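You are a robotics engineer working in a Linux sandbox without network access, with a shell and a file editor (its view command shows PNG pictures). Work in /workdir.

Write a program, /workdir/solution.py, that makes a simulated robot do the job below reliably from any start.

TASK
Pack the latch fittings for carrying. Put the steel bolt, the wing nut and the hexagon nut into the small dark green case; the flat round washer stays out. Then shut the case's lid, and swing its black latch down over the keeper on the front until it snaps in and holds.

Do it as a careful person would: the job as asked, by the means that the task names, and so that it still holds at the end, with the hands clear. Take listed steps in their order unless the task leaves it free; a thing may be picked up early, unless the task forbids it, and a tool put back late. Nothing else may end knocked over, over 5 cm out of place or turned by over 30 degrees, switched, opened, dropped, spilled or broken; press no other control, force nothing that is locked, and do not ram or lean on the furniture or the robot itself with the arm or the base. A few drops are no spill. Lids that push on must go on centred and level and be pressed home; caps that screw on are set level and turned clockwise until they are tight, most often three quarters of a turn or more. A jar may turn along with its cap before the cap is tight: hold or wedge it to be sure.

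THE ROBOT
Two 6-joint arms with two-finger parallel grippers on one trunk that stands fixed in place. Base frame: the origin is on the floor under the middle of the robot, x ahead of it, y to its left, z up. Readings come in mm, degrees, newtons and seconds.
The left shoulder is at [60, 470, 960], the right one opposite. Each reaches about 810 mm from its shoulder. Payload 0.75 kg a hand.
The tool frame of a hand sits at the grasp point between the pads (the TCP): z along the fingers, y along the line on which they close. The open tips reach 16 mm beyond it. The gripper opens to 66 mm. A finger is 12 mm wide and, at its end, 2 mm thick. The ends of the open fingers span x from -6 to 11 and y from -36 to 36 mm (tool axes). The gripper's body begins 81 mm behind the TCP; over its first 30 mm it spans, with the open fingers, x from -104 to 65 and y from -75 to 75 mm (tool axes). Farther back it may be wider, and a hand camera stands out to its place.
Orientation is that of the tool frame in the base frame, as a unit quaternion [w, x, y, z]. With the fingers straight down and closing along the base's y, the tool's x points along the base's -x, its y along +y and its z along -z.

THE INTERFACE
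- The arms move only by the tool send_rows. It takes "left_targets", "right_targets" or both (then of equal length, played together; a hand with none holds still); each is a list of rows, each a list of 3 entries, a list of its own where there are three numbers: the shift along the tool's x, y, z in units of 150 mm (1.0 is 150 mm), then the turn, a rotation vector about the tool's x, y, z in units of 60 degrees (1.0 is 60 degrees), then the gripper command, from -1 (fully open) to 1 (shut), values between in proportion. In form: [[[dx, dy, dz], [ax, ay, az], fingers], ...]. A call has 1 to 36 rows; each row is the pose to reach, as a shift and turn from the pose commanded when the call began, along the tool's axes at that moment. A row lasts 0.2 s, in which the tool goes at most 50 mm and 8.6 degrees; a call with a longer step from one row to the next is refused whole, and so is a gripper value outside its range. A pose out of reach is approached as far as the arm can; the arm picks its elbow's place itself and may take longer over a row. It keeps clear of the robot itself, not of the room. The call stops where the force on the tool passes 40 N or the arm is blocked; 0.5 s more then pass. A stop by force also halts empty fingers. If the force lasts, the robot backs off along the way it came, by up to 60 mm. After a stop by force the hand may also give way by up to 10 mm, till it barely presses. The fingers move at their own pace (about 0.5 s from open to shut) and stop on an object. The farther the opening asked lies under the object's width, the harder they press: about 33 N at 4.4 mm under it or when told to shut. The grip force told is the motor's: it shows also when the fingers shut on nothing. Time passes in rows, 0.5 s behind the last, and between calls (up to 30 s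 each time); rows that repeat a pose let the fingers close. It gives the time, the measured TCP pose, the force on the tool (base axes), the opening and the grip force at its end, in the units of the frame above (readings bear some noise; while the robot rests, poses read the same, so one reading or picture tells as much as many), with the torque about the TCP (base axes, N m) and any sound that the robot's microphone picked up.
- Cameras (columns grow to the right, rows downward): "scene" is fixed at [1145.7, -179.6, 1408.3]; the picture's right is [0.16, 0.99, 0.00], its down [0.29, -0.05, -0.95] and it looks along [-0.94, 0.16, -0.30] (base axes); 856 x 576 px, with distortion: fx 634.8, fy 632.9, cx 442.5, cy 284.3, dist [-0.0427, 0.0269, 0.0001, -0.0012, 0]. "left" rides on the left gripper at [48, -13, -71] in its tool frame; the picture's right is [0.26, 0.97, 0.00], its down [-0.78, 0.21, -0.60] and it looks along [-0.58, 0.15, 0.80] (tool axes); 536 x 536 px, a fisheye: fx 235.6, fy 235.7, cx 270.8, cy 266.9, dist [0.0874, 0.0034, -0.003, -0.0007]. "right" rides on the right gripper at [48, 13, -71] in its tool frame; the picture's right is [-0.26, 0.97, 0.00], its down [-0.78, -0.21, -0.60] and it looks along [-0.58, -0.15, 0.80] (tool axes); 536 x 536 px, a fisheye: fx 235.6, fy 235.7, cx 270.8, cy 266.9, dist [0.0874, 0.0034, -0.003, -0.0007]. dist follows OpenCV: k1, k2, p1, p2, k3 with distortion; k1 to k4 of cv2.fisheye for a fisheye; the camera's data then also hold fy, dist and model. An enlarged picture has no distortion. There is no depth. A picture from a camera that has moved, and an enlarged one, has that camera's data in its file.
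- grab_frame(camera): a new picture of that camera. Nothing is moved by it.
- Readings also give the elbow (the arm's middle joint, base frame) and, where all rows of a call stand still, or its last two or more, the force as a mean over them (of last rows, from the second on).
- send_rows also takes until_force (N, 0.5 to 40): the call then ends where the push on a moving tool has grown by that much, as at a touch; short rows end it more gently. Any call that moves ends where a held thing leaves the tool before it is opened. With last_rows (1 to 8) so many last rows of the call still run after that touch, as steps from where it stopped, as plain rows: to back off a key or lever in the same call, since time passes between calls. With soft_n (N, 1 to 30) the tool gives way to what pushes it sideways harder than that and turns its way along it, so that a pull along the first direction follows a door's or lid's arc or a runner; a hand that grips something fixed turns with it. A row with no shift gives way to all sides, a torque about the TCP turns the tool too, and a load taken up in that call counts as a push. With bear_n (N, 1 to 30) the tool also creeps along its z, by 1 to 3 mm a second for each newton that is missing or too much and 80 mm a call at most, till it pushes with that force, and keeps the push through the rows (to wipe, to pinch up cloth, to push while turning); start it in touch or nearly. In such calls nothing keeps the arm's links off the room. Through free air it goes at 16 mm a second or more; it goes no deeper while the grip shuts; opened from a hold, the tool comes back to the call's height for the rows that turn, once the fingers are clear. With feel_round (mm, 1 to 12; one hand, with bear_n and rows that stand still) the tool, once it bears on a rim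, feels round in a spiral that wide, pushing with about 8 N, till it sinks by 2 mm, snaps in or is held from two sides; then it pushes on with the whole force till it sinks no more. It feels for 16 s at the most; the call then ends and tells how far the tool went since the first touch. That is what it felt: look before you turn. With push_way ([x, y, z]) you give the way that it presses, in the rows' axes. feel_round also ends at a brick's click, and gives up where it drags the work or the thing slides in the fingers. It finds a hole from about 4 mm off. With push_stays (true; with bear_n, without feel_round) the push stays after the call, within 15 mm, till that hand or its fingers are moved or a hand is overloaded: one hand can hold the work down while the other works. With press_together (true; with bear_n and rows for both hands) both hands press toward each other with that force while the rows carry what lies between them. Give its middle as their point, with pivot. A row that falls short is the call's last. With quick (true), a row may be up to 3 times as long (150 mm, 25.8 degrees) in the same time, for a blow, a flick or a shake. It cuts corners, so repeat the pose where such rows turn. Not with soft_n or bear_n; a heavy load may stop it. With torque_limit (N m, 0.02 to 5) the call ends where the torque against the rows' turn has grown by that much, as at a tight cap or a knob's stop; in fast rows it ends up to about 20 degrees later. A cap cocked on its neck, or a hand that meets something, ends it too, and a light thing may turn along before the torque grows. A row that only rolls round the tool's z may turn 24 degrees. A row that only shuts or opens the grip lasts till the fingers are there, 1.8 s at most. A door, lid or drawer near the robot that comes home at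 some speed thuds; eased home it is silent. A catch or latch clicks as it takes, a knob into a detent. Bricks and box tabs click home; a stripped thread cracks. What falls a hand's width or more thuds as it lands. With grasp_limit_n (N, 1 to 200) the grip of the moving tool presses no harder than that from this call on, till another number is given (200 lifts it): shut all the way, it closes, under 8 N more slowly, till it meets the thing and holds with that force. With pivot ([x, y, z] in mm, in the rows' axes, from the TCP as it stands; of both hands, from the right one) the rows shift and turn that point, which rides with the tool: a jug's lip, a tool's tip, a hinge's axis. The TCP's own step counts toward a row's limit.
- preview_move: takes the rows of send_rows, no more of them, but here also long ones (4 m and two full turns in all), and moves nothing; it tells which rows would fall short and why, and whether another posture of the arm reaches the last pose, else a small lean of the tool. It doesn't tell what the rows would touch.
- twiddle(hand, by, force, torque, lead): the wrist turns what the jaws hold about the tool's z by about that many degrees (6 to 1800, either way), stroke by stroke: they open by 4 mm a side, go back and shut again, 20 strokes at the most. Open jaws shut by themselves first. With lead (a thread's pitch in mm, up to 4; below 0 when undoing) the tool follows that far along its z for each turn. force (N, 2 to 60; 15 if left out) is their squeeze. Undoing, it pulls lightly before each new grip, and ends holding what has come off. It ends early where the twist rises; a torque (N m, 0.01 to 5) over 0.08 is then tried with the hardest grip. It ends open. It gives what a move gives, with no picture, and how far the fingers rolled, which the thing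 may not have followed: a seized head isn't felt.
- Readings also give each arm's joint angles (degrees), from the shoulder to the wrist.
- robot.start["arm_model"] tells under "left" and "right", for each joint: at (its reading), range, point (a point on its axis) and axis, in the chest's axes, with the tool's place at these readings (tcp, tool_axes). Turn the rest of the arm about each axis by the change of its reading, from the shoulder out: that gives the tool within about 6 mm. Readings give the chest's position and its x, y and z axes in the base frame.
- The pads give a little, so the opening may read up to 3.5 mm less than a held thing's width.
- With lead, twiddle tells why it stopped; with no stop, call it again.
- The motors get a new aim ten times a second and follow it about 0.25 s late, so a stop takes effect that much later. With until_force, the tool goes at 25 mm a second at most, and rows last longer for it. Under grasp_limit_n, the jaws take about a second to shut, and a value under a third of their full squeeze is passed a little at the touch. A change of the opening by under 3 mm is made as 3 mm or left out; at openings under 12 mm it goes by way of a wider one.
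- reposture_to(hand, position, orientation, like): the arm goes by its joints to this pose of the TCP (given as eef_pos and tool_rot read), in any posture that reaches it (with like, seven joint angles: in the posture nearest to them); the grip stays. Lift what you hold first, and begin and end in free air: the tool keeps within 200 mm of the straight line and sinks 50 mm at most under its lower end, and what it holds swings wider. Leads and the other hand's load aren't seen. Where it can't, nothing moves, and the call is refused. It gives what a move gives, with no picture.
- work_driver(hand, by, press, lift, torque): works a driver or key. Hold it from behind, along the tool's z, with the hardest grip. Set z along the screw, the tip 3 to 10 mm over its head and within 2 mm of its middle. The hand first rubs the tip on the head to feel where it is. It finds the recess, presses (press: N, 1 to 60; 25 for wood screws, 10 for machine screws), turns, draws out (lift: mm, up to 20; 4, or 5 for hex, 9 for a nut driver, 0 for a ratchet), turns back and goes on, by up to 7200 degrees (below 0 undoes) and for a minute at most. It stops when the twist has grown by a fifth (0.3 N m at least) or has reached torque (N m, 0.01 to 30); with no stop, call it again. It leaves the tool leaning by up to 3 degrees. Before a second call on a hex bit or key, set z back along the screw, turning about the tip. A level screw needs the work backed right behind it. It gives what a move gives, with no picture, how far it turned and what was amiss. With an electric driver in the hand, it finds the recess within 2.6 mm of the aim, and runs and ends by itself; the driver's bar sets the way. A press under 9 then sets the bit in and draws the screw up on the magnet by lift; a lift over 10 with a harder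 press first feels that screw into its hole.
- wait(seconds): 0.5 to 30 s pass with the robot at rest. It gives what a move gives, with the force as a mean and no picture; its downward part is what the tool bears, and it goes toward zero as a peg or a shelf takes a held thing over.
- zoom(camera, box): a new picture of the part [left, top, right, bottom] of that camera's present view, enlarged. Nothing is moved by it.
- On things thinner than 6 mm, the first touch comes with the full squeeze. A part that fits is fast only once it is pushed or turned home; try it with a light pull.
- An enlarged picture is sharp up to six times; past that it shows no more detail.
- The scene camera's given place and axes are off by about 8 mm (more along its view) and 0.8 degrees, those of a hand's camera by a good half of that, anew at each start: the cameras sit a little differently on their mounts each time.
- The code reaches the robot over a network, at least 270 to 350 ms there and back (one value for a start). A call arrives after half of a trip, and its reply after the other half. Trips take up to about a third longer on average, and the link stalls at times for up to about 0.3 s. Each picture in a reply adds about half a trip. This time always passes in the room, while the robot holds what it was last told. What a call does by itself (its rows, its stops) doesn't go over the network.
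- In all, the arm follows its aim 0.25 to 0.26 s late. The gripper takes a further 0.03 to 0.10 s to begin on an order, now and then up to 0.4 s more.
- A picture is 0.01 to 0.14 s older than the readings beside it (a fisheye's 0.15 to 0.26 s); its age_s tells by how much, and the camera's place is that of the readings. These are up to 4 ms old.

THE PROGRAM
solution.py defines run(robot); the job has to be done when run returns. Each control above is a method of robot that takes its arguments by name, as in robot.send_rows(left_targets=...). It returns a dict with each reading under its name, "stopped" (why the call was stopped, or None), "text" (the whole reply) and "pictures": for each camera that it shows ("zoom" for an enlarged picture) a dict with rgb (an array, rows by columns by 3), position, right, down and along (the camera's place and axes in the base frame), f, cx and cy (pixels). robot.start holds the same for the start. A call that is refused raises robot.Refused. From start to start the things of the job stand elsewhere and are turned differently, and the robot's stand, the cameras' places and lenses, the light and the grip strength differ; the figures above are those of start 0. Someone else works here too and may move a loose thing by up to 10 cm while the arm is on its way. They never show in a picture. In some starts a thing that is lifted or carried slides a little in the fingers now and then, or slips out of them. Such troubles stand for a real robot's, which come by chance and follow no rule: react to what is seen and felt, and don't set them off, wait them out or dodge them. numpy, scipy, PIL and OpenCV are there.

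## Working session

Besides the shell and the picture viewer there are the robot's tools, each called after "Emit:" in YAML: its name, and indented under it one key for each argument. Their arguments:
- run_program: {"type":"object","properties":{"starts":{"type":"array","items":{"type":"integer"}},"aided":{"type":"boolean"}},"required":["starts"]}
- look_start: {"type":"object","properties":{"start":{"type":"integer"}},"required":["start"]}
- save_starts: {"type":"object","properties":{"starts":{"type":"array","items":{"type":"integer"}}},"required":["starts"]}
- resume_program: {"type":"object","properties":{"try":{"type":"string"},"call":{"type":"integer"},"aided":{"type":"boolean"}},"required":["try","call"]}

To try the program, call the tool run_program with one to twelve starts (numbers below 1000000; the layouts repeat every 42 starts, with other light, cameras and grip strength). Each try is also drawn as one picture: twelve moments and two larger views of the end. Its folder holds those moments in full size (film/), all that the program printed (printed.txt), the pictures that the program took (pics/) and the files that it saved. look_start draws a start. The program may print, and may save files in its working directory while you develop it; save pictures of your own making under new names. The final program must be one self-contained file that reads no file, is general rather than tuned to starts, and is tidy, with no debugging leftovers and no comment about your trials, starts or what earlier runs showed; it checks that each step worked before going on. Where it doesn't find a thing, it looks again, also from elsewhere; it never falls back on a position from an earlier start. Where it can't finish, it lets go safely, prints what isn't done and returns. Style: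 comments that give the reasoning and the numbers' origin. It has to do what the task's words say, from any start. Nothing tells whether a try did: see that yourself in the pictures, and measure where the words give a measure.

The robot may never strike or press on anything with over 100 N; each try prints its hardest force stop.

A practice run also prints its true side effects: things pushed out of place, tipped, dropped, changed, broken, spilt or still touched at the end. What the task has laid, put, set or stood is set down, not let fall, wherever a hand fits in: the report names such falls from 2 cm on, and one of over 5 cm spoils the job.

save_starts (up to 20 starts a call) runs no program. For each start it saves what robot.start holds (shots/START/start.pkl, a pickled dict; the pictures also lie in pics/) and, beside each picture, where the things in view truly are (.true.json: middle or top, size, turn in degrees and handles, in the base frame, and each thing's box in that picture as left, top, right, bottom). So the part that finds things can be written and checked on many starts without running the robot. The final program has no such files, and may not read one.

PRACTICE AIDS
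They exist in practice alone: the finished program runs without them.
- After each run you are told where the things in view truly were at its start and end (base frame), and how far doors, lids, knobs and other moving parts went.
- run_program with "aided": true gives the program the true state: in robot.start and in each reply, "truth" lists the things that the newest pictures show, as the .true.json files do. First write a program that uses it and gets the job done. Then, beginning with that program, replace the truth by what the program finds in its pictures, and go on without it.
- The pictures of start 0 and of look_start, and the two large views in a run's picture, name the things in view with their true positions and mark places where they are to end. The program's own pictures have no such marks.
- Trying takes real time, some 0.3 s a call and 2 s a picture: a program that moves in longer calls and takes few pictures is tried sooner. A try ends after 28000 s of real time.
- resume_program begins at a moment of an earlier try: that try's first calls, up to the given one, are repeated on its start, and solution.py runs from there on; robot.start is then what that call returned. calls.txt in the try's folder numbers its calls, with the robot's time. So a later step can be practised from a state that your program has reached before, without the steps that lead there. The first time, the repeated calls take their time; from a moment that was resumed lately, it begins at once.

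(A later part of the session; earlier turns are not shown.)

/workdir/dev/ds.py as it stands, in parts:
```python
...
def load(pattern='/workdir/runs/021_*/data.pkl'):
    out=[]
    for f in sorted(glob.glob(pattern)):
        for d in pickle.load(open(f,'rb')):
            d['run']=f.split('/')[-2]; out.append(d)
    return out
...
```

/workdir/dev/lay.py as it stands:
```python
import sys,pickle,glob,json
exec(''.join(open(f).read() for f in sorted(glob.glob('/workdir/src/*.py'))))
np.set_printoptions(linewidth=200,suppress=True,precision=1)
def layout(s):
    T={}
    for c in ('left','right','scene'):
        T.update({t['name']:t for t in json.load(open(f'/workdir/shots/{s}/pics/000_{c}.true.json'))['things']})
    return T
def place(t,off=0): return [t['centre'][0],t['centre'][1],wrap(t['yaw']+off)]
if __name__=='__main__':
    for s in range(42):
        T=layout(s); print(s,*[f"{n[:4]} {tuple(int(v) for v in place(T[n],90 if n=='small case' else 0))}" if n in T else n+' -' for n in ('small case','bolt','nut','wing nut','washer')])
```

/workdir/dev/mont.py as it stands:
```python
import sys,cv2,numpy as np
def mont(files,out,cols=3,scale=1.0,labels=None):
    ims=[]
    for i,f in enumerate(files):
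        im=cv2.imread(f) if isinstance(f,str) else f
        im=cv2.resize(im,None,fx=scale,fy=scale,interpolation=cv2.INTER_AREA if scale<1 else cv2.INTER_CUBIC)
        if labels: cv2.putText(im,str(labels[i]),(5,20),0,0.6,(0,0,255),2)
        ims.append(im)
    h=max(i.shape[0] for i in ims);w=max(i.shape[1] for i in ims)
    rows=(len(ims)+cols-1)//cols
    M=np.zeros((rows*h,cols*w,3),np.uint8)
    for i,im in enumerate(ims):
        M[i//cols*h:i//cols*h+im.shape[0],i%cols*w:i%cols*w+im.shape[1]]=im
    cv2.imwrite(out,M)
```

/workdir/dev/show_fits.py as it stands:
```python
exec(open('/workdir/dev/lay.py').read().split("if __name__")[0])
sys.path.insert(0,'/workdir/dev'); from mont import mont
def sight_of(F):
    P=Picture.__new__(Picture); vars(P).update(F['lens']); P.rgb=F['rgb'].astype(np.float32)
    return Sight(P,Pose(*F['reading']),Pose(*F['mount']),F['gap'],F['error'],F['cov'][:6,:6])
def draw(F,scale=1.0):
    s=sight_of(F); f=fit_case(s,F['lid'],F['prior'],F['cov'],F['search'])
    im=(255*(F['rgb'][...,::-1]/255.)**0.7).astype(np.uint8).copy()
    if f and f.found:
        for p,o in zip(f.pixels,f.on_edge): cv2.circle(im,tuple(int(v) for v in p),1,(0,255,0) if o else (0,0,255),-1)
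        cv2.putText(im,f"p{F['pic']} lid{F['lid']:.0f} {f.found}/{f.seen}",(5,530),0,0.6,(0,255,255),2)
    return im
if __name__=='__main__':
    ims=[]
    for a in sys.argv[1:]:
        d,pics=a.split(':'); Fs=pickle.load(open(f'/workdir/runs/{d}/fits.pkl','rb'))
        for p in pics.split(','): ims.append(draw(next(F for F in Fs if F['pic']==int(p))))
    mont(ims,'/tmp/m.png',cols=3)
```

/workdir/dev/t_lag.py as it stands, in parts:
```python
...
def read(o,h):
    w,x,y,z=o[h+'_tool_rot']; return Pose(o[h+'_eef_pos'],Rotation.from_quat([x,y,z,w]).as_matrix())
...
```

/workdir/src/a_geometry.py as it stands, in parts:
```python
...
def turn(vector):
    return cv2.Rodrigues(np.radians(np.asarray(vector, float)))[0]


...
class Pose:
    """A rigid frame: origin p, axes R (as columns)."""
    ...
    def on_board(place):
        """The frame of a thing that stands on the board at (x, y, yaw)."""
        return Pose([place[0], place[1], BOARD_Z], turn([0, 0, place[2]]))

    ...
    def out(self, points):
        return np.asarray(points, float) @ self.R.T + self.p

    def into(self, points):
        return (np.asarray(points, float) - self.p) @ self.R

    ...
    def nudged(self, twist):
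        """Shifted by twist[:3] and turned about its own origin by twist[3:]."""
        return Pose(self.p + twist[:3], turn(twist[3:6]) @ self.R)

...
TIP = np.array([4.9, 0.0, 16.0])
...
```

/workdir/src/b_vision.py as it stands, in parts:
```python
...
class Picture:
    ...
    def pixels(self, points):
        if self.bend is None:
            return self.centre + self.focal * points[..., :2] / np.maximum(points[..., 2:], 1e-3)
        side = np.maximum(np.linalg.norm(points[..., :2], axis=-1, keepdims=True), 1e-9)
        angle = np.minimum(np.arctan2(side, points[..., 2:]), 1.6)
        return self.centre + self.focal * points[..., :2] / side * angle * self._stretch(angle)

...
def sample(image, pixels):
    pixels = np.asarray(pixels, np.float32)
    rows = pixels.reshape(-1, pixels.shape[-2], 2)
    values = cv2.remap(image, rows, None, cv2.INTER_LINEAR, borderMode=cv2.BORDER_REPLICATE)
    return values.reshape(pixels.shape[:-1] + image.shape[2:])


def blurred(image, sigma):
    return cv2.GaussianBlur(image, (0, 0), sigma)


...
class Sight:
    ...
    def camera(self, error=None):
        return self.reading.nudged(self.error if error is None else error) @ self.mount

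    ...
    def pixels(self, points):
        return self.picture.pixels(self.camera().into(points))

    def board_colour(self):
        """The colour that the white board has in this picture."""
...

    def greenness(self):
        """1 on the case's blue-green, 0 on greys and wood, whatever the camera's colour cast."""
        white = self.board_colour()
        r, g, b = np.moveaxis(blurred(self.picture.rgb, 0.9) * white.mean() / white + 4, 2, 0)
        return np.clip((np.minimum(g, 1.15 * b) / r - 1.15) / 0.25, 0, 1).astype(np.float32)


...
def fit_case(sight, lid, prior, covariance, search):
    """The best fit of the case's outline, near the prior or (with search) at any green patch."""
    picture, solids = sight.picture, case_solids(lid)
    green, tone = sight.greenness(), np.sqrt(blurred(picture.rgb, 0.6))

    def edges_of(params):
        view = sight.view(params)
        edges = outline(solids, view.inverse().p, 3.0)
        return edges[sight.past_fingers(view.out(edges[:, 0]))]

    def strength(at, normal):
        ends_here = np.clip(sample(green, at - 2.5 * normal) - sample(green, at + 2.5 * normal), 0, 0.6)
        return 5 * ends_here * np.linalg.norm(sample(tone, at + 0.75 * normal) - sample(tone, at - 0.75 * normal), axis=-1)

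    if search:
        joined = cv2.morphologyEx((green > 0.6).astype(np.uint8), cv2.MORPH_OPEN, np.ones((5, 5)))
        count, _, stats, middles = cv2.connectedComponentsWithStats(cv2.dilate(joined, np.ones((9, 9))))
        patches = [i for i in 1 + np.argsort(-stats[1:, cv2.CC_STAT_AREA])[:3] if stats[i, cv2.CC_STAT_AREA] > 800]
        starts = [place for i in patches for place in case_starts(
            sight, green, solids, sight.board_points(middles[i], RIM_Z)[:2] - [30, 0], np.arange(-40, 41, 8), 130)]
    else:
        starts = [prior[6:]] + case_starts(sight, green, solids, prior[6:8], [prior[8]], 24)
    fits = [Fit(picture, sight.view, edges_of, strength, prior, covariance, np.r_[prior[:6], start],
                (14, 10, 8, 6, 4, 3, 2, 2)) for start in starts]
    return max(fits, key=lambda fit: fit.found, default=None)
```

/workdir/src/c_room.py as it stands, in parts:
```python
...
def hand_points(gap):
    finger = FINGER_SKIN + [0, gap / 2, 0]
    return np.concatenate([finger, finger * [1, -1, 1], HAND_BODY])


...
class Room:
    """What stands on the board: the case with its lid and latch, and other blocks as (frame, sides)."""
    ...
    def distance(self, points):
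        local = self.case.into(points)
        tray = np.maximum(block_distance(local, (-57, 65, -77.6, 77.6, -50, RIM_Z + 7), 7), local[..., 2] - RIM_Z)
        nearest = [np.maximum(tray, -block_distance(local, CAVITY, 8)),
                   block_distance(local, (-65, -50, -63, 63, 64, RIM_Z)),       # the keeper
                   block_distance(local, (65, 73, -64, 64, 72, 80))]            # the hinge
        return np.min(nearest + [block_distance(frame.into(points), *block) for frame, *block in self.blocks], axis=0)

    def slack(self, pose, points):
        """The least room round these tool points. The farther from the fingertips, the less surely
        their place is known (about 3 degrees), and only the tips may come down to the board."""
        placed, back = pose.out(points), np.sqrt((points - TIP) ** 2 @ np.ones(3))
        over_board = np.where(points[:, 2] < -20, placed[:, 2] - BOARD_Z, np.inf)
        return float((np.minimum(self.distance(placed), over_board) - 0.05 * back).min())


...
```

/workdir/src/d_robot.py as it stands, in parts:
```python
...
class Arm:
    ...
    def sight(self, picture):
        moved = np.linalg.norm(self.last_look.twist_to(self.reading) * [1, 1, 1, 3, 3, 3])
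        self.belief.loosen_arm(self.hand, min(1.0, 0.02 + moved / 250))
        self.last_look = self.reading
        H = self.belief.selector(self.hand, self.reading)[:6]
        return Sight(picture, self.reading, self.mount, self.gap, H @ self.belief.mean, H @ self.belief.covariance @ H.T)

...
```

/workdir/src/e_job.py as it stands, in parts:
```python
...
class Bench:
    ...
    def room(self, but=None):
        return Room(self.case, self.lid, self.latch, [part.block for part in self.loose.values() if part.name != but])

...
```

```bash
cd /workdir && cat > dev/calls.py <<'E'
import pickle,numpy as np,sys
d=sys.argv[1]; L=pickle.load(open(f'/workdir/runs/{d}/log.pkl','rb'))
for i in range(int(sys.argv[2]),min(int(sys.argv[3]),len(L))):
    n,kw,o=L[i]; T={t['name']:t for t in o.get('truth') or []}; c=T.get('small case')
    r=lambda k: np.round(o[k]).astype(int) if k in o else ''
    print(i,n,[(k[0],len(v)) for k,v in kw.items() if 'targets' in k],o.get('clock'),r('left_eef_pos'),r('left_ft_force'),r('right_eef_pos'),r('right_ft_force'),c and (c['centre'],c['yaw']),T.get('small case lid',{}).get('now'),T.get('small case latch',{}).get('now'),o.get('heard') or '',o.get('stopped') or '')
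E
python dev/calls.py 023_start0 12 32; python dev/calls.py 023_start38 12 26; python -c "
import sys; sys.path.insert(0,'dev')
from mont import mont
mont(['runs/023_start0/film/04_73s.png','runs/023_start0/film/05_84s.png'],'/tmp/m.png',cols=2)"
```

```text
12 grab_frame [] None     ([405.0, 66.0, 958.0], -84.0) 105.0 80.0  
13 send_rows [('l', 7)] 40.5 [ 522   93 1148] [-16   9  -4] [ 310 -469 1150] [ 2  1 -9] ([405.0, 66.0, 958.0], -84.0) 105.0 80.0  
14 send_rows [('l', 3)] 42.1 [ 522   93 1149] [-14   6  -2] [ 310 -469 1150] [ 1  2 -9] ([405.0, 66.0, 958.0], -84.0) 105.0 80.0  
15 send_rows [('l', 36)] 50.3 [ 319   77 1027] [2 0 6] [ 310 -469 1150] [ 3  0 -8] ([405.0, 66.0, 958.0], -84.0) 0.6 80.0  
16 send_rows [('l', 14)] 54.0 [312  78 991] [ 1 -1  6] [ 310 -469 1150] [ 2  1 -8] ([405.0, 66.0, 958.0], -84.0) -0.0 56.1  
17 send_rows [('l', 9)] 56.6 [ 284  144 1024] [  8 -12  -1] [ 310 -469 1150] [ 1  1 -7] ([405.0, 66.0, 958.0], -84.0) -0.0 54.1  
18 grab_frame [] None     ([405.0, 66.0, 958.0], -84.0) -0.0 54.1  
19 send_rows [('l', 17)] 66.7 [ 475  168 1052] [2 0 6] [ 310 -469 1150] [ 2  0 -8] ([405.0, 66.0, 958.0], -84.0) -0.0 54.1  
20 grab_frame [] None     ([405.0, 66.0, 958.0], -84.0) -0.0 54.1  
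21 send_rows [('l', 9)] 70.1 [ 482   81 1013] [-21  10  -2] [ 310 -469 1150] [ 1  1 -9] ([405.0, 66.0, 958.0], -84.0) -0.0 54.1  
22 send_rows [('l', 2)] 71.4 [ 477   80 1013] [ 25 -11   0] [ 310 -469 1150] [ 2  1 -8] ([405.0, 66.0, 958.0], -84.0) -0.0 54.1  
23 send_rows [('l', 2)] 72.6 [ 474   81 1014] [ 24 -10  -2] [ 310 -469 1150] [ 2  1 -9] ([405.0, 66.0, 958.0], -84.0) -0.0 54.1  
24 send_rows [('r', 27)] 79.0 [ 473   81 1014] [ 24 -11  -2] [ 248   57 1048] [  0 -18  -2] ([405.0, 66.0, 958.0], -84.0) -0.0 54.1  
25 grab_frame [] None     ([405.0, 66.0, 958.0], -84.0) -0.0 54.1  
26 send_rows [('r', 7)] 81.9 [ 473   81 1014] [ 25 -11  -1] [ 304   49 1026] [-2 -2  4] ([385.0, -17.0, 958.0], -87.0) -0.0 54.0  
27 send_rows [('r', 2)] 83.2 [ 473   81 1014] [ 25 -11  -1] [ 304   49 1025] [ -3 -21  -3] ([385.0, -17.0, 958.0], -87.0) -0.0 54.0  
28 send_rows [('r', 2)] 84.5 [ 473   81 1014] [ 24 -10  -2] [ 306   50 1028] [ -3 -23  -4] ([385.0, -17.0, 958.0], -87.0) -0.0 54.0  
29 send_rows [('r', 20)] 89.4 [ 473   81 1014] [ 24 -10  -2] [322  51 972] [ -5 -22   0] ([385.0, -17.0, 958.0], -87.0) -0.0 54.0  
30 send_rows [('r', 4), ('l', 4)] 91.1 [ 475   80 1016] [-21  10   0] [325  48 969] [ 3 25 -2] ([386.0, -18.0, 958.0], -87.0) -0.0 54.0  
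31 send_rows [('r', 4), ('l', 4)] 92.7 [ 472   75 1014] [-10   5   0] [332  45 968] [ 3 21 -4] ([391.0, -23.0, 958.0], -88.0) -0.0 54.0  
12 grab_frame [] None     ([492.0, 83.0, 958.0], -99.0) 105.0 80.0  
13 send_rows [('l', 7)] 39.8 [ 612   83 1160] [-24  12  -8] [ 298 -467 1158] [ 1  2 -8] ([492.0, 83.0, 958.0], -99.0) 105.0 80.0  
14 send_rows [('l', 2)] 41.0 [ 612   81 1161] [3 0 5] [ 298 -467 1158] [ 2  2 -8] ([492.0, 83.0, 958.0], -99.0) 105.0 80.0  
15 send_rows [('l', 2)] 42.3 [ 611   80 1162] [ 3 -4  6] [ 298 -467 1158] [ 2  1 -8] ([492.0, 83.0, 958.0], -99.0) 105.0 80.0  
16 send_rows [('l', 2)] 43.5 [ 611   82 1156] [-1 -2  4] [ 298 -467 1158] [ 2  1 -8] ([492.0, 83.0, 958.0], -99.0) 105.0 80.0  
17 send_rows [('l', 3)] 45.1 [ 611   82 1156] [ 3 -3  5] [ 298 -467 1158] [ 2  2 -8] ([492.0, 83.0, 958.0], -99.0) 105.0 80.0  
18 send_rows [('l', 36)] 53.2 [ 422  115 1036] [17 -6 -4] [ 298 -467 1158] [ 1  1 -8] ([492.0, 81.0, 958.0], -100.0) 2.1 80.0  
19 send_rows [('l', 14)] 56.9 [ 418  116 1002] [3 0 7] [ 298 -467 1158] [ 3  2 -8] ([492.0, 81.0, 958.0], -100.0) -0.0 65.4 thud 
20 send_rows [('l', 9)] 59.5 [ 409  192 1022] [13 -7 -5] [ 298 -467 1158] [ 2  1 -9] ([492.0, 81.0, 958.0], -100.0) -0.0 57.7  
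21 grab_frame [] None     ([492.0, 81.0, 958.0], -100.0) -0.0 57.7  
22 send_rows [('l', 13)] 68.8 [ 585  210 1045] [-32   2  -2] [ 298 -467 1158] [ 3  2 -7] ([515.0, 73.0, 958.0], -113.0) -0.0 57.6  
23 grab_frame [] None     ([515.0, 73.0, 958.0], -113.0) -0.0 57.6  
24 send_rows [('l', 7)] 75.8 [ 594  231 1028] [25 -1 -5] [ 298 -467 1158] [ 2  1 -8] ([515.0, 73.0, 958.0], -113.0) -0.0 57.6  
25 grab_frame [] None     ([515.0, 73.0, 958.0], -113.0) -0.0 57.6  
```

View /tmp/m.png

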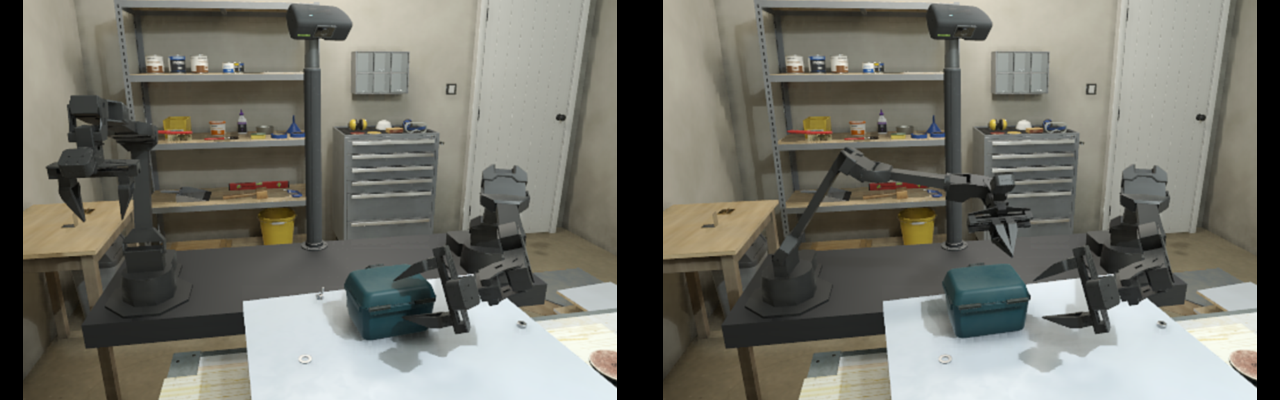

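```bash
cd /workdir && cat > /tmp/t1.py <<'E'
exec(open('/workdir/dev/lay.py').read().split("if __name__")[0])
d='/workdir/runs/023_start38/'; L=pickle.load(open(d+'log.pkl','rb')); Fs=pickle.load(open(d+'fits.pkl','rb'))
F=[f for f in Fs if f['pic']==6][0]; print(F['res'][2])
case=Pose.on_board(F['res'][2][6:]); err=F['res'][2][:6]; room=Room(case,0,80)
def rd(o,h='left'):
    w,x,y,z=o[h+'_tool_rot']; return Pose(o[h+'_eef_pos'],Rotation.from_quat([x,y,z,w]).as_matrix())
st=rd(L[20][2]); pts=hand_points(66)
print('start',case.into(st.nudged(err).out(TIP)),room.slack(st.nudged(err),pts))
for r in L[22][1]['left_targets']:
    p=(st@Pose(np.array(r[0])*150,turn(np.array(r[1])*60))).nudged(err)
    dist=room.distance(p.out(pts)); k=dist.argmin()
    print(case.into(p.out(TIP)),round(room.slack(p,pts),1),round(dist.min(),1),pts[k],case.into(p.out(pts[k])))
print(case.into(rd(L[22][2]).nudged(err).out(TIP)), L[22][2]['text'][-300:])
E
python /tmp/t1.py
```

```text
[-14.4   0.5  -8.7   2.   -0.7  -3.3 493.7  89.8  -8.6]
start [-114.2   70.7   87.1] 7.913301142255971
[-103.7   70.6   78.2] 1.7 13.3 [  25.    28.  -213.3] [-176.4  286.3  122.3]
[-89.3  69.1  85.3] 3.2 14.8 [  25.    28.  -213.3] [-157.7  287.3  123.6]
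[-67.6  67.8  95.2] 3.5 5.2 [-0.1 33.2 16. ] [-59.8  77.8  64.2]
[-41.9  67.7 105.8] -3.8 -2.1 [ 9.8 33.6 16. ] [-40.7  75.5  72.7]
[-15.5  70.  114.5] 0.1 1.8 [ 9.8 33.2 16. ] [-11.1  76.7  81.9]
[  8.3  75.1 119.4] 2.9 5.7 [-0.1 33.2 16. ] [25.5 80.7 91.1]
[ 27.5  82.7 119.9] -2.2 9.3 [  25.    28.  -213.3] [ 22.4 314.5 118. ]
[ 41.   91.8 116.3] -8.0 3.6 [  25.    28.  -213.3] [ 51.5 323.4 112.6]
[ 49.4 101.  110.3] -13.6 -2.0 [  25.    28.  -213.3] [ 73.3 331.6 107. ]
[ 53.8 108.8 104. ] -18.4 -6.8 [  25.    28.  -213.3] [ 87.8 338.2 102.2]
[ 55.6 114.1  99.3] -21.7 -10.1 [  25.    28.  -213.3] [ 95.9 342.4  98.9]
[ 56.1 115.9  97.5] -22.8 -11.2 [  25.    28.  -213.3] [ 98.5 343.9  97.8]
[ 56.1 115.9  97.5] -22.8 -11.2 [  25.    28.  -213.3] [ 98.5 343.9  97.8]
[ 52.2 116.1 110.1] finger_gap: 66.0
right_grip_force: 0.1
right_joint angles: [-0.6, -19.8, 0.0, 91.3, 1.5, 108.9, 2.0]
right_elbow: [15.0, -470.0, 1262.0]
left joints allow a turn about the tool's z of: [120.0, -220.0]
chest position: [-0.2, -0.0, 960.0]
chest axes: [[1.0, 0.0, 0.0], [0.0, 1.0, 0.0], [0.0, 0.0, 1.0]]
```

```bash
cd /workdir && python - <<'E'
import json,glob,collections,numpy as np
D=collections.defaultdict(list)
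for f in glob.glob('shots/*/pics/*.true.json'):
    for t in json.load(open(f))['things']:
        D[t['name']].append(t)
for n,ts in D.items():
    c=np.array([t['centre'] for t in ts]); 
    print(n,len(ts),c.min(0),c.max(0),{k:v for k,v in ts[0].items() if k in('size','top')})
E
```

```text
bolt 138 [256.  53. 930.] [541. 312. 930.] {'size': [58.0, 20.0, 17.0]}
small case 138 [ 342. -212.  958.] [527. 144. 958.] {'size': [150.0, 130.0, 75.0]}
wing nut 138 [ 242. -279.  931.] [639.  23. 931.] {'size': [38.0, 12.0, 19.0]}
nut 138 [334.  60. 925.] [675. 329. 925.] {'size': [19.0, 16.0, 8.0]}
small case lid 138 [ 445. -216. 1054.] [ 629.  145. 1054.] {}
small case latch 138 [ 463. -217. 1139.] [ 648.  145. 1139.] {}
glue spreader 138 [ 525.  405. 1021.] [ 675.  705. 1021.] {'size': [132.0, 50.0, 1.0]}
used sanding disc 135 [485. 255. 851.] [585. 555. 851.] {'size': [100.0, 100.0, 1.0]}
grinder pad 135 [485. 255. 844.] [585. 555. 844.] {}
cut-off glue bottle 117 [525. 405. 885.] [625. 655. 885.] {'size': [88.0, 85.0, 270.0]}
washer 39 [ 450. -360.  922.] [ 500. -160.  922.] {'size': [24.0, 24.0, 3.0]}
laminate chip 90 [ 340. -515.  751.] [475. 535. 751.] {'size': [25.0, 10.0, 1.0]}
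staple gun lever 3 [523. 742. 878.] [523. 742. 878.] {}
```

```bash
cd /workdir && python -c "
import sys; sys.path.insert(0,'dev')
from mont import mont
mont([f'shots/{s}/pics/000_scene.png' for s in (38,13,32,22)],'/tmp/m.png',cols=2,scale=0.8)"
```

```text
(no output)
```

View /tmp/m.png

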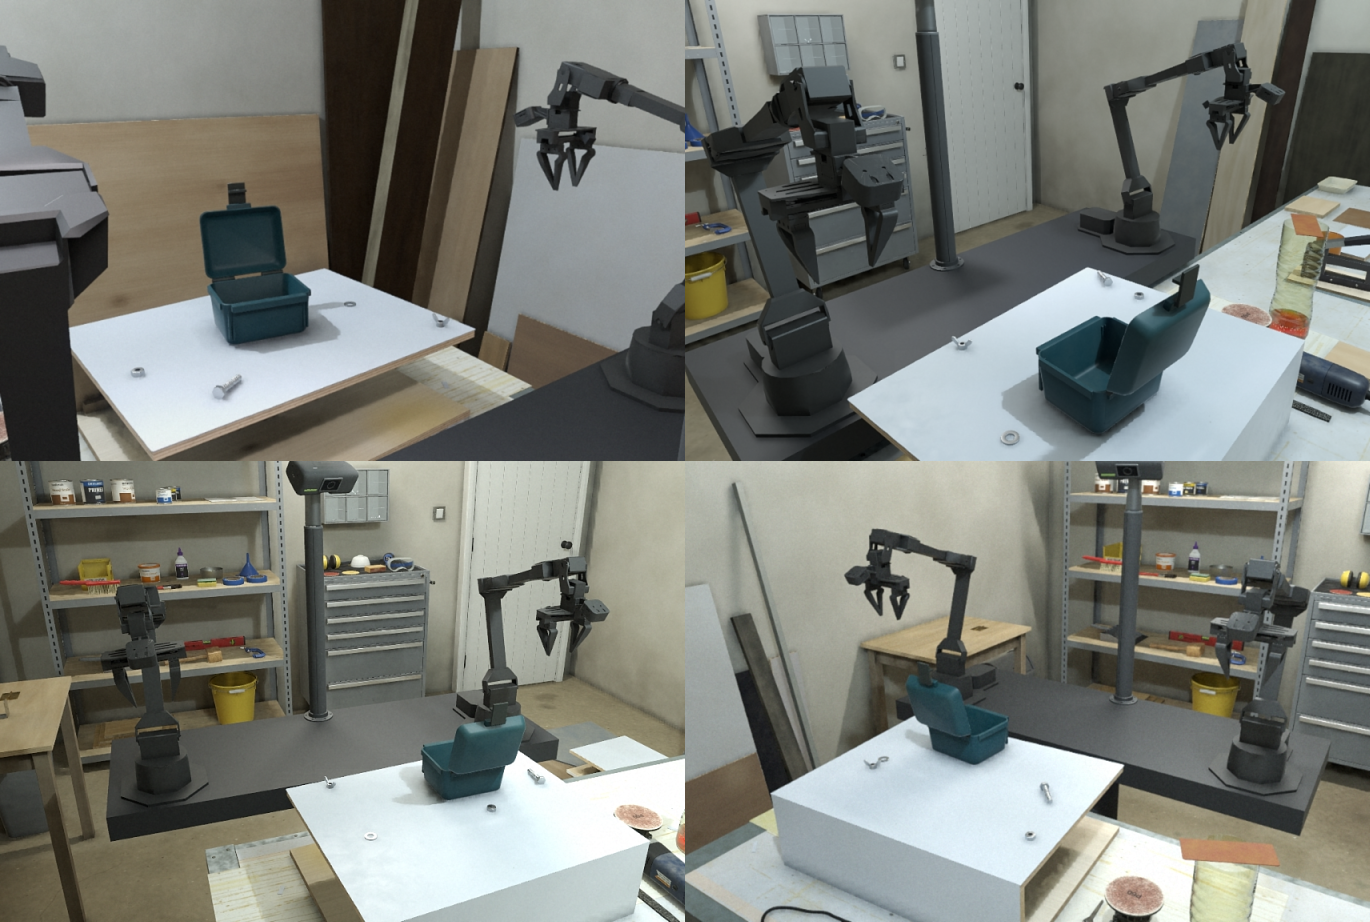

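```bash
cd /workdir && cat > /tmp/t2.py <<'E'
exec(open('/workdir/dev/show_fits.py').read().split("if __name__=='__main__':\n    ims")[0])
ims=[]
for d,pics in (('023_start0',(1,6,7,8)),('023_start38',(6,7))):
    Fs=pickle.load(open(f'/workdir/runs/{d}/fits.pkl','rb'))
    for p in pics:
        F=next(F for F in Fs if F['pic']==p); s=sight_of(F)
        white=s.board_colour(); r,g,b=np.moveaxis(blurred(s.picture.rgb,0.9)*white.mean()/white+4,2,0)
        ratio=np.minimum(g,1.15*b)/r
        im=cv2.applyColorMap((np.clip((ratio-0.95)/0.45,0,1)*255).astype(np.uint8),cv2.COLORMAP_JET); ims.append(im); print(d,p,white)
mont(ims,'/tmp/m.png',cols=3,scale=0.9)
E
python /tmp/t2.py
```

```text
023_start0 1 [203.7 222.6 236. ]
023_start0 6 [235.  242.6 245.9]
023_start0 7 [225.3 233.1 237.1]
023_start0 8 [205.3 225.1 238.8]
023_start38 6 [216.4 226.5 235. ]
023_start38 7 [176.5 189.5 200.2]
```

View /tmp/m.png

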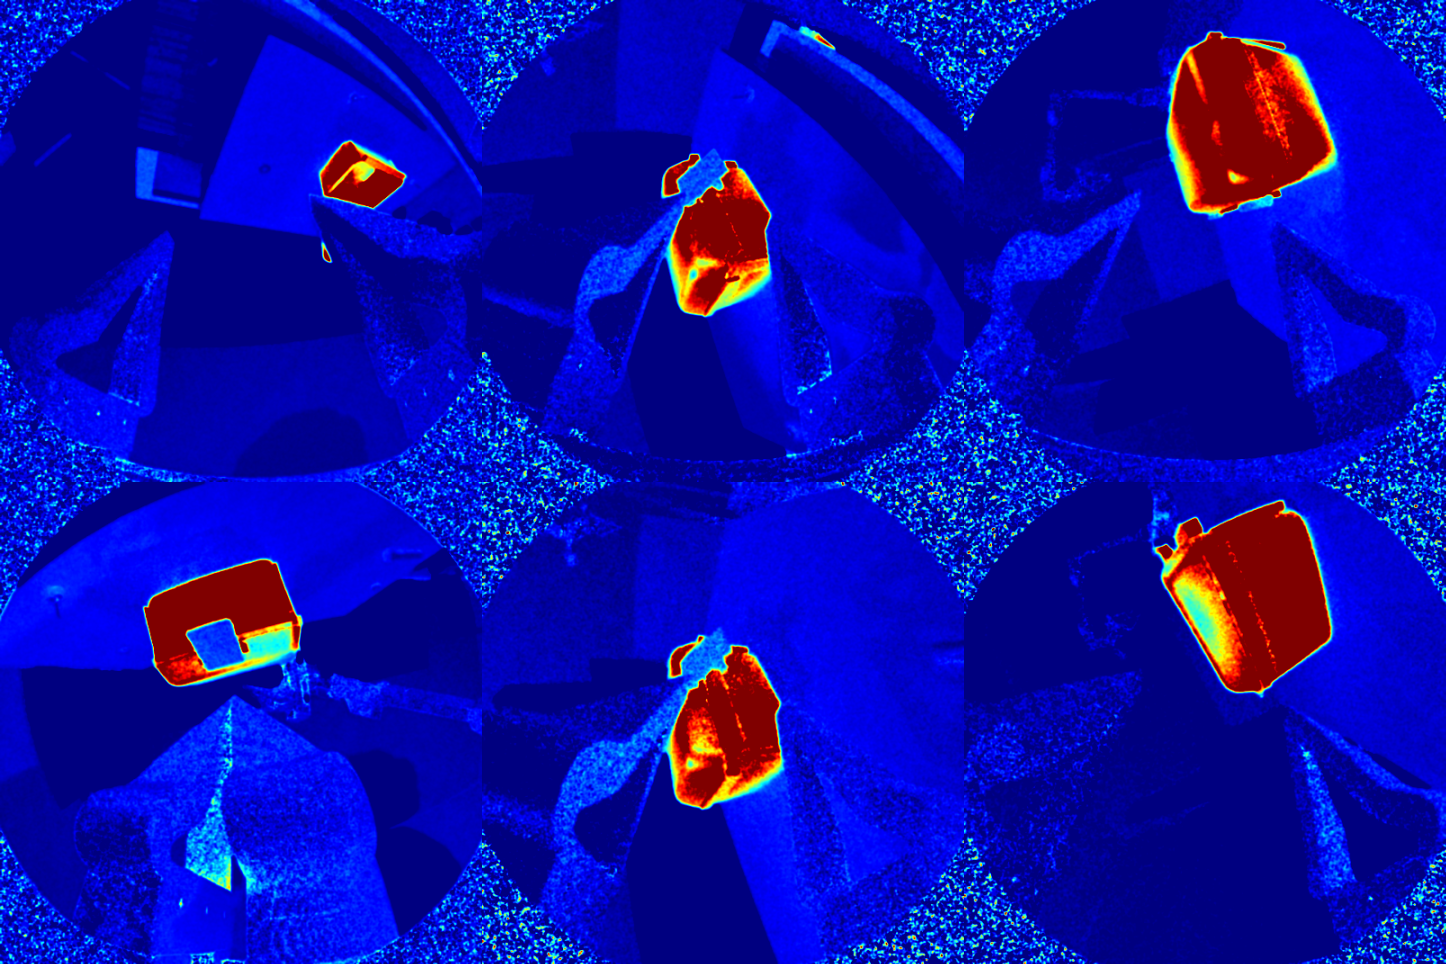

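```bash
cd /workdir && cat > dev/t_fitvar.py <<'E'
exec(open('/workdir/dev/show_fits.py').read().split("if __name__=='__main__':\n    ims")[0])
src=open('/workdir/src/b_vision.py').read()
Fs=[F for d in sys.argv[1:] for F in pickle.load(open(f'/workdir/runs/{d}/fits.pkl','rb')) if not F['search'] and F['res'] and F['res'][0]>0.45*F['res'][1]]
for low,span,inner in ((1.15,.25,2.5),(1.08,.2,2.5),(1.08,.2,4),(1.05,.15,3)):
    s=src.replace('- 1.15) / 0.25',f'- {low}) / {span}').replace('sample(green, at - 2.5 * normal)',f'sample(green, at - {inner} * normal)')
    exec(s); out=[]
    for F in Fs:
        f=fit_case(sight_of(F),F['lid'],F['prior'],F['cov'],False); out.append(round(100*f.share))
    print(low,span,inner,out,flush=True)
print([(F['pic'],int(F['lid'])) for F in Fs])
E
python dev/t_fitvar.py 023_start0 023_start38 022_start0
```

```text
1.15 0.25 2.5 [81, 91, 94, 72, 63, 66, 55, 74, 66, 82, 81, 93, 86, 57, 47, 67, 85, 92, 88, 85, 84, 86, 95]
1.08 0.2 2.5 [91, 95, 97, 82, 83, 84, 68, 79, 66, 90, 85, 94, 85, 81, 48, 92, 89, 94, 92, 84, 84, 86, 95]
1.08 0.2 4 [79, 93, 96, 83, 85, 85, 72, 75, 72, 90, 86, 94, 86, 82, 41, 91, 87, 93, 92, 85, 85, 89, 95]
1.05 0.15 3 [80, 93, 96, 86, 87, 85, 72, 75, 78, 90, 82, 87, 85, 84, 41, 92, 89, 92, 92, 85, 84, 90, 95]
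[(2, 105), (3, 105), (4, 105), (5, 105), (6, 0), (7, 0), (8, 0), (10, 0), (11, 0), (2, 105), (3, 105), (4, 105), (5, 105), (6, 0), (8, 0), (2, 105), (11, 105), (12, 105), (16, 105), (18, 105), (20, 105), (22, 105), (23, 105)]
```

```bash
cd /workdir && python - <<'E'
p='src/b_vision.py'; s=open(p).read()
s=s.replace('''    def greenness(self):
        """1 on the case's blue-green, 0 on greys and wood, whatever the camera's colour cast."""''','''    def greenness(self, least=1.17):
        """1 on the case's blue-green, 0 on greys and wood, whatever the camera's colour cast. Green is to
        red as 1.4 to 1 on the case, but as little as 1.1 where it is seen aslant and mirrors the room."""''')
s=s.replace("return np.clip((np.minimum(g, 1.15 * b) / r - 1.15) / 0.25, 0, 1).astype(np.float32)","return np.clip((np.minimum(g, 1.15 * b) / r - least) / 0.2, 0, 1).astype(np.float32)")
s=s.replace("green, tone = sight.greenness(), np.sqrt(blurred(picture.rgb, 0.6))","green, faint, tone = sight.greenness(), sight.greenness(1.07), np.sqrt(blurred(picture.rgb, 0.6))")
s=s.replace("sample(green, at - 2.5 * normal) - sample(green, at + 2.5 * normal)","sample(faint, at - 3 * normal) - sample(faint, at + 2.5 * normal)")
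s=s.replace('''    pixels = np.asarray(pixels, np.float32)
    rows =''','''    pixels = np.asarray(pixels, np.float32)
    if pixels.size == 0:
        return np.zeros(pixels.shape[:-1] + image.shape[2:], image.dtype)
    rows =''')
open(p,'w').write(s)
E
cat > dev/t_false.py <<'E'
exec(open('/workdir/dev/show_fits.py').read().split("if __name__=='__main__':\n    ims")[0])
Fs=[F for d in sys.argv[1:] for F in pickle.load(open(f'/workdir/runs/{d}/fits.pkl','rb')) if not F['search'] and F['res'] and F['res'][0]>0.52*F['res'][1]]
rng=np.random.default_rng(1)
for F in Fs:
    s=sight_of(F); f0=fit_case(s,F['lid'],F['prior'],F['cov'],False); tip=F['reading'][0]
    rel=lambda p: Pose.on_board(p[6:]).into(Pose(*F['reading']).nudged(p[:6]).out(TIP))
    out=[]
    for dist in (15,25,40,40,60,60,90):
        a=rng.uniform(0,6.28); pr=F['prior'].copy(); pr[6:]+=[dist*np.cos(a),dist*np.sin(a),rng.uniform(-6,6)]
        f=fit_case(s,F['lid'],pr,F['cov'],False)
        ok=f.found>=60 and f.share>0.6 and f.surprise<40
        out.append(f"{dist}:{f.share:.2f}"+(f"*{np.linalg.norm(rel(f.params)-rel(f0.params)):.0f}/{f.surprise:.0f}" if ok else ''))
    print(F['pic'],int(F['lid']),f'{f0.share:.2f} d{np.linalg.norm(s.camera().p-Pose.on_board(F["prior"][6:]).p):.0f}',*out,flush=True)
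E
python dev/t_false.py 023_start0 023_start38 022_start0
```

```text
2 105 0.79 d381 15:0.88*13/19 25:0.88*16/19 40:0.53 40:0.88*11/26 60:0.56 60:0.43 90:0.23
3 105 0.93 d439 15:0.88*4/8 25:0.89*6/12 40:0.79*18/19 40:0.94*5/5 60:0.93*3/5 60:0.93*5/10 90:0.14
4 105 0.96 d367 15:0.97*13/6 25:0.96*10/13 40:0.88*20/35 40:0.90*28/35 60:0.68 60:0.87*35/22 90:0.00
5 105 0.83 d356 15:0.82*1/13 25:0.83*9/30 40:0.43 40:0.82*2/26 60:0.18 60:0.50 90:0.18
6 0 0.87 d263 15:0.80*10/9 25:0.86*1/27 40:0.26 40:0.32 60:0.27 60:0.28 90:0.23
7 0 0.85 d245 15:0.86*0/20 25:0.66 40:0.37 40:0.35 60:0.23 60:0.35 90:0.36
8 0 0.70 d269 15:0.73*8/18 25:0.73*3/20 40:0.29 40:0.64*14/33 60:0.20 60:0.21 90:0.15
10 0 0.68 d236 15:0.75*6/8 25:0.63*6/23 40:0.16 40:0.34 60:0.21 60:0.27 90:0.37
11 0 0.67 d273 15:0.67*1/9 25:0.66 40:0.26 40:0.29 60:0.22 60:0.21 90:0.18
2 105 0.91 d447 15:0.91*9/15 25:0.88*13/21 40:0.92*5/30 40:0.70*35/20 60:0.55 60:0.44 90:0.39
3 105 0.85 d480 15:0.85*3/7 25:0.78*20/13 40:0.85*7/2 40:0.86*5/9 60:0.87*4/8 60:0.84*5/16 90:0.22
4 105 0.93 d409 15:0.93*10/5 25:0.96*10/14 40:0.94*10/31 40:0.77*39/13 60:0.47 60:0.89*19/37 90:0.52
5 105 0.85 d336 15:0.74*6/14 25:0.84*2/30 40:0.28 40:0.51 60:0.15 60:0.19 90:0.19
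6 0 0.82 d250 15:0.80*8/16 25:0.75*11/30 40:0.43 40:0.27 60:0.22 60:0.19 90:0.12
2 105 0.92 d518 15:0.61 25:0.48 40:0.17 40:0.18 60:0.07 60:0.13 90:0.15
11 105 0.89 d380 15:0.75*26/11 25:0.90*3/17 40:0.89*7/20 40:0.89*4/13 60:0.38 60:0.54 90:0.41
12 105 0.93 d441 15:0.93*0/2 25:0.90*10/8 40:0.89*8/8 40:0.90*9/9 60:0.93*3/7 60:0.92*6/10 90:0.13
16 105 0.90 d370 15:0.81*26/14 25:0.88*13/14 40:0.88*6/27 40:0.95*17/26 60:0.33 60:0.40 90:0.00
18 105 0.84 d191 15:0.85*0/17 25:0.84*0/16 40:0.43 40:0.31 60:0.00 60:0.26 90:0.12
20 105 0.84 d185 15:0.32 25:0.84*0/37 40:0.84 40:0.20 60:0.17 60:0.27 90:0.07
22 105 0.87 d194 15:0.88 25:0.87*1/35 40:0.35 40:0.11 60:0.07 60:0.04 90:0.25
23 105 0.95 d202 15:0.25 25:0.96 40:0.35 40:0.30 60:0.26 60:0.09 90:0.08
```

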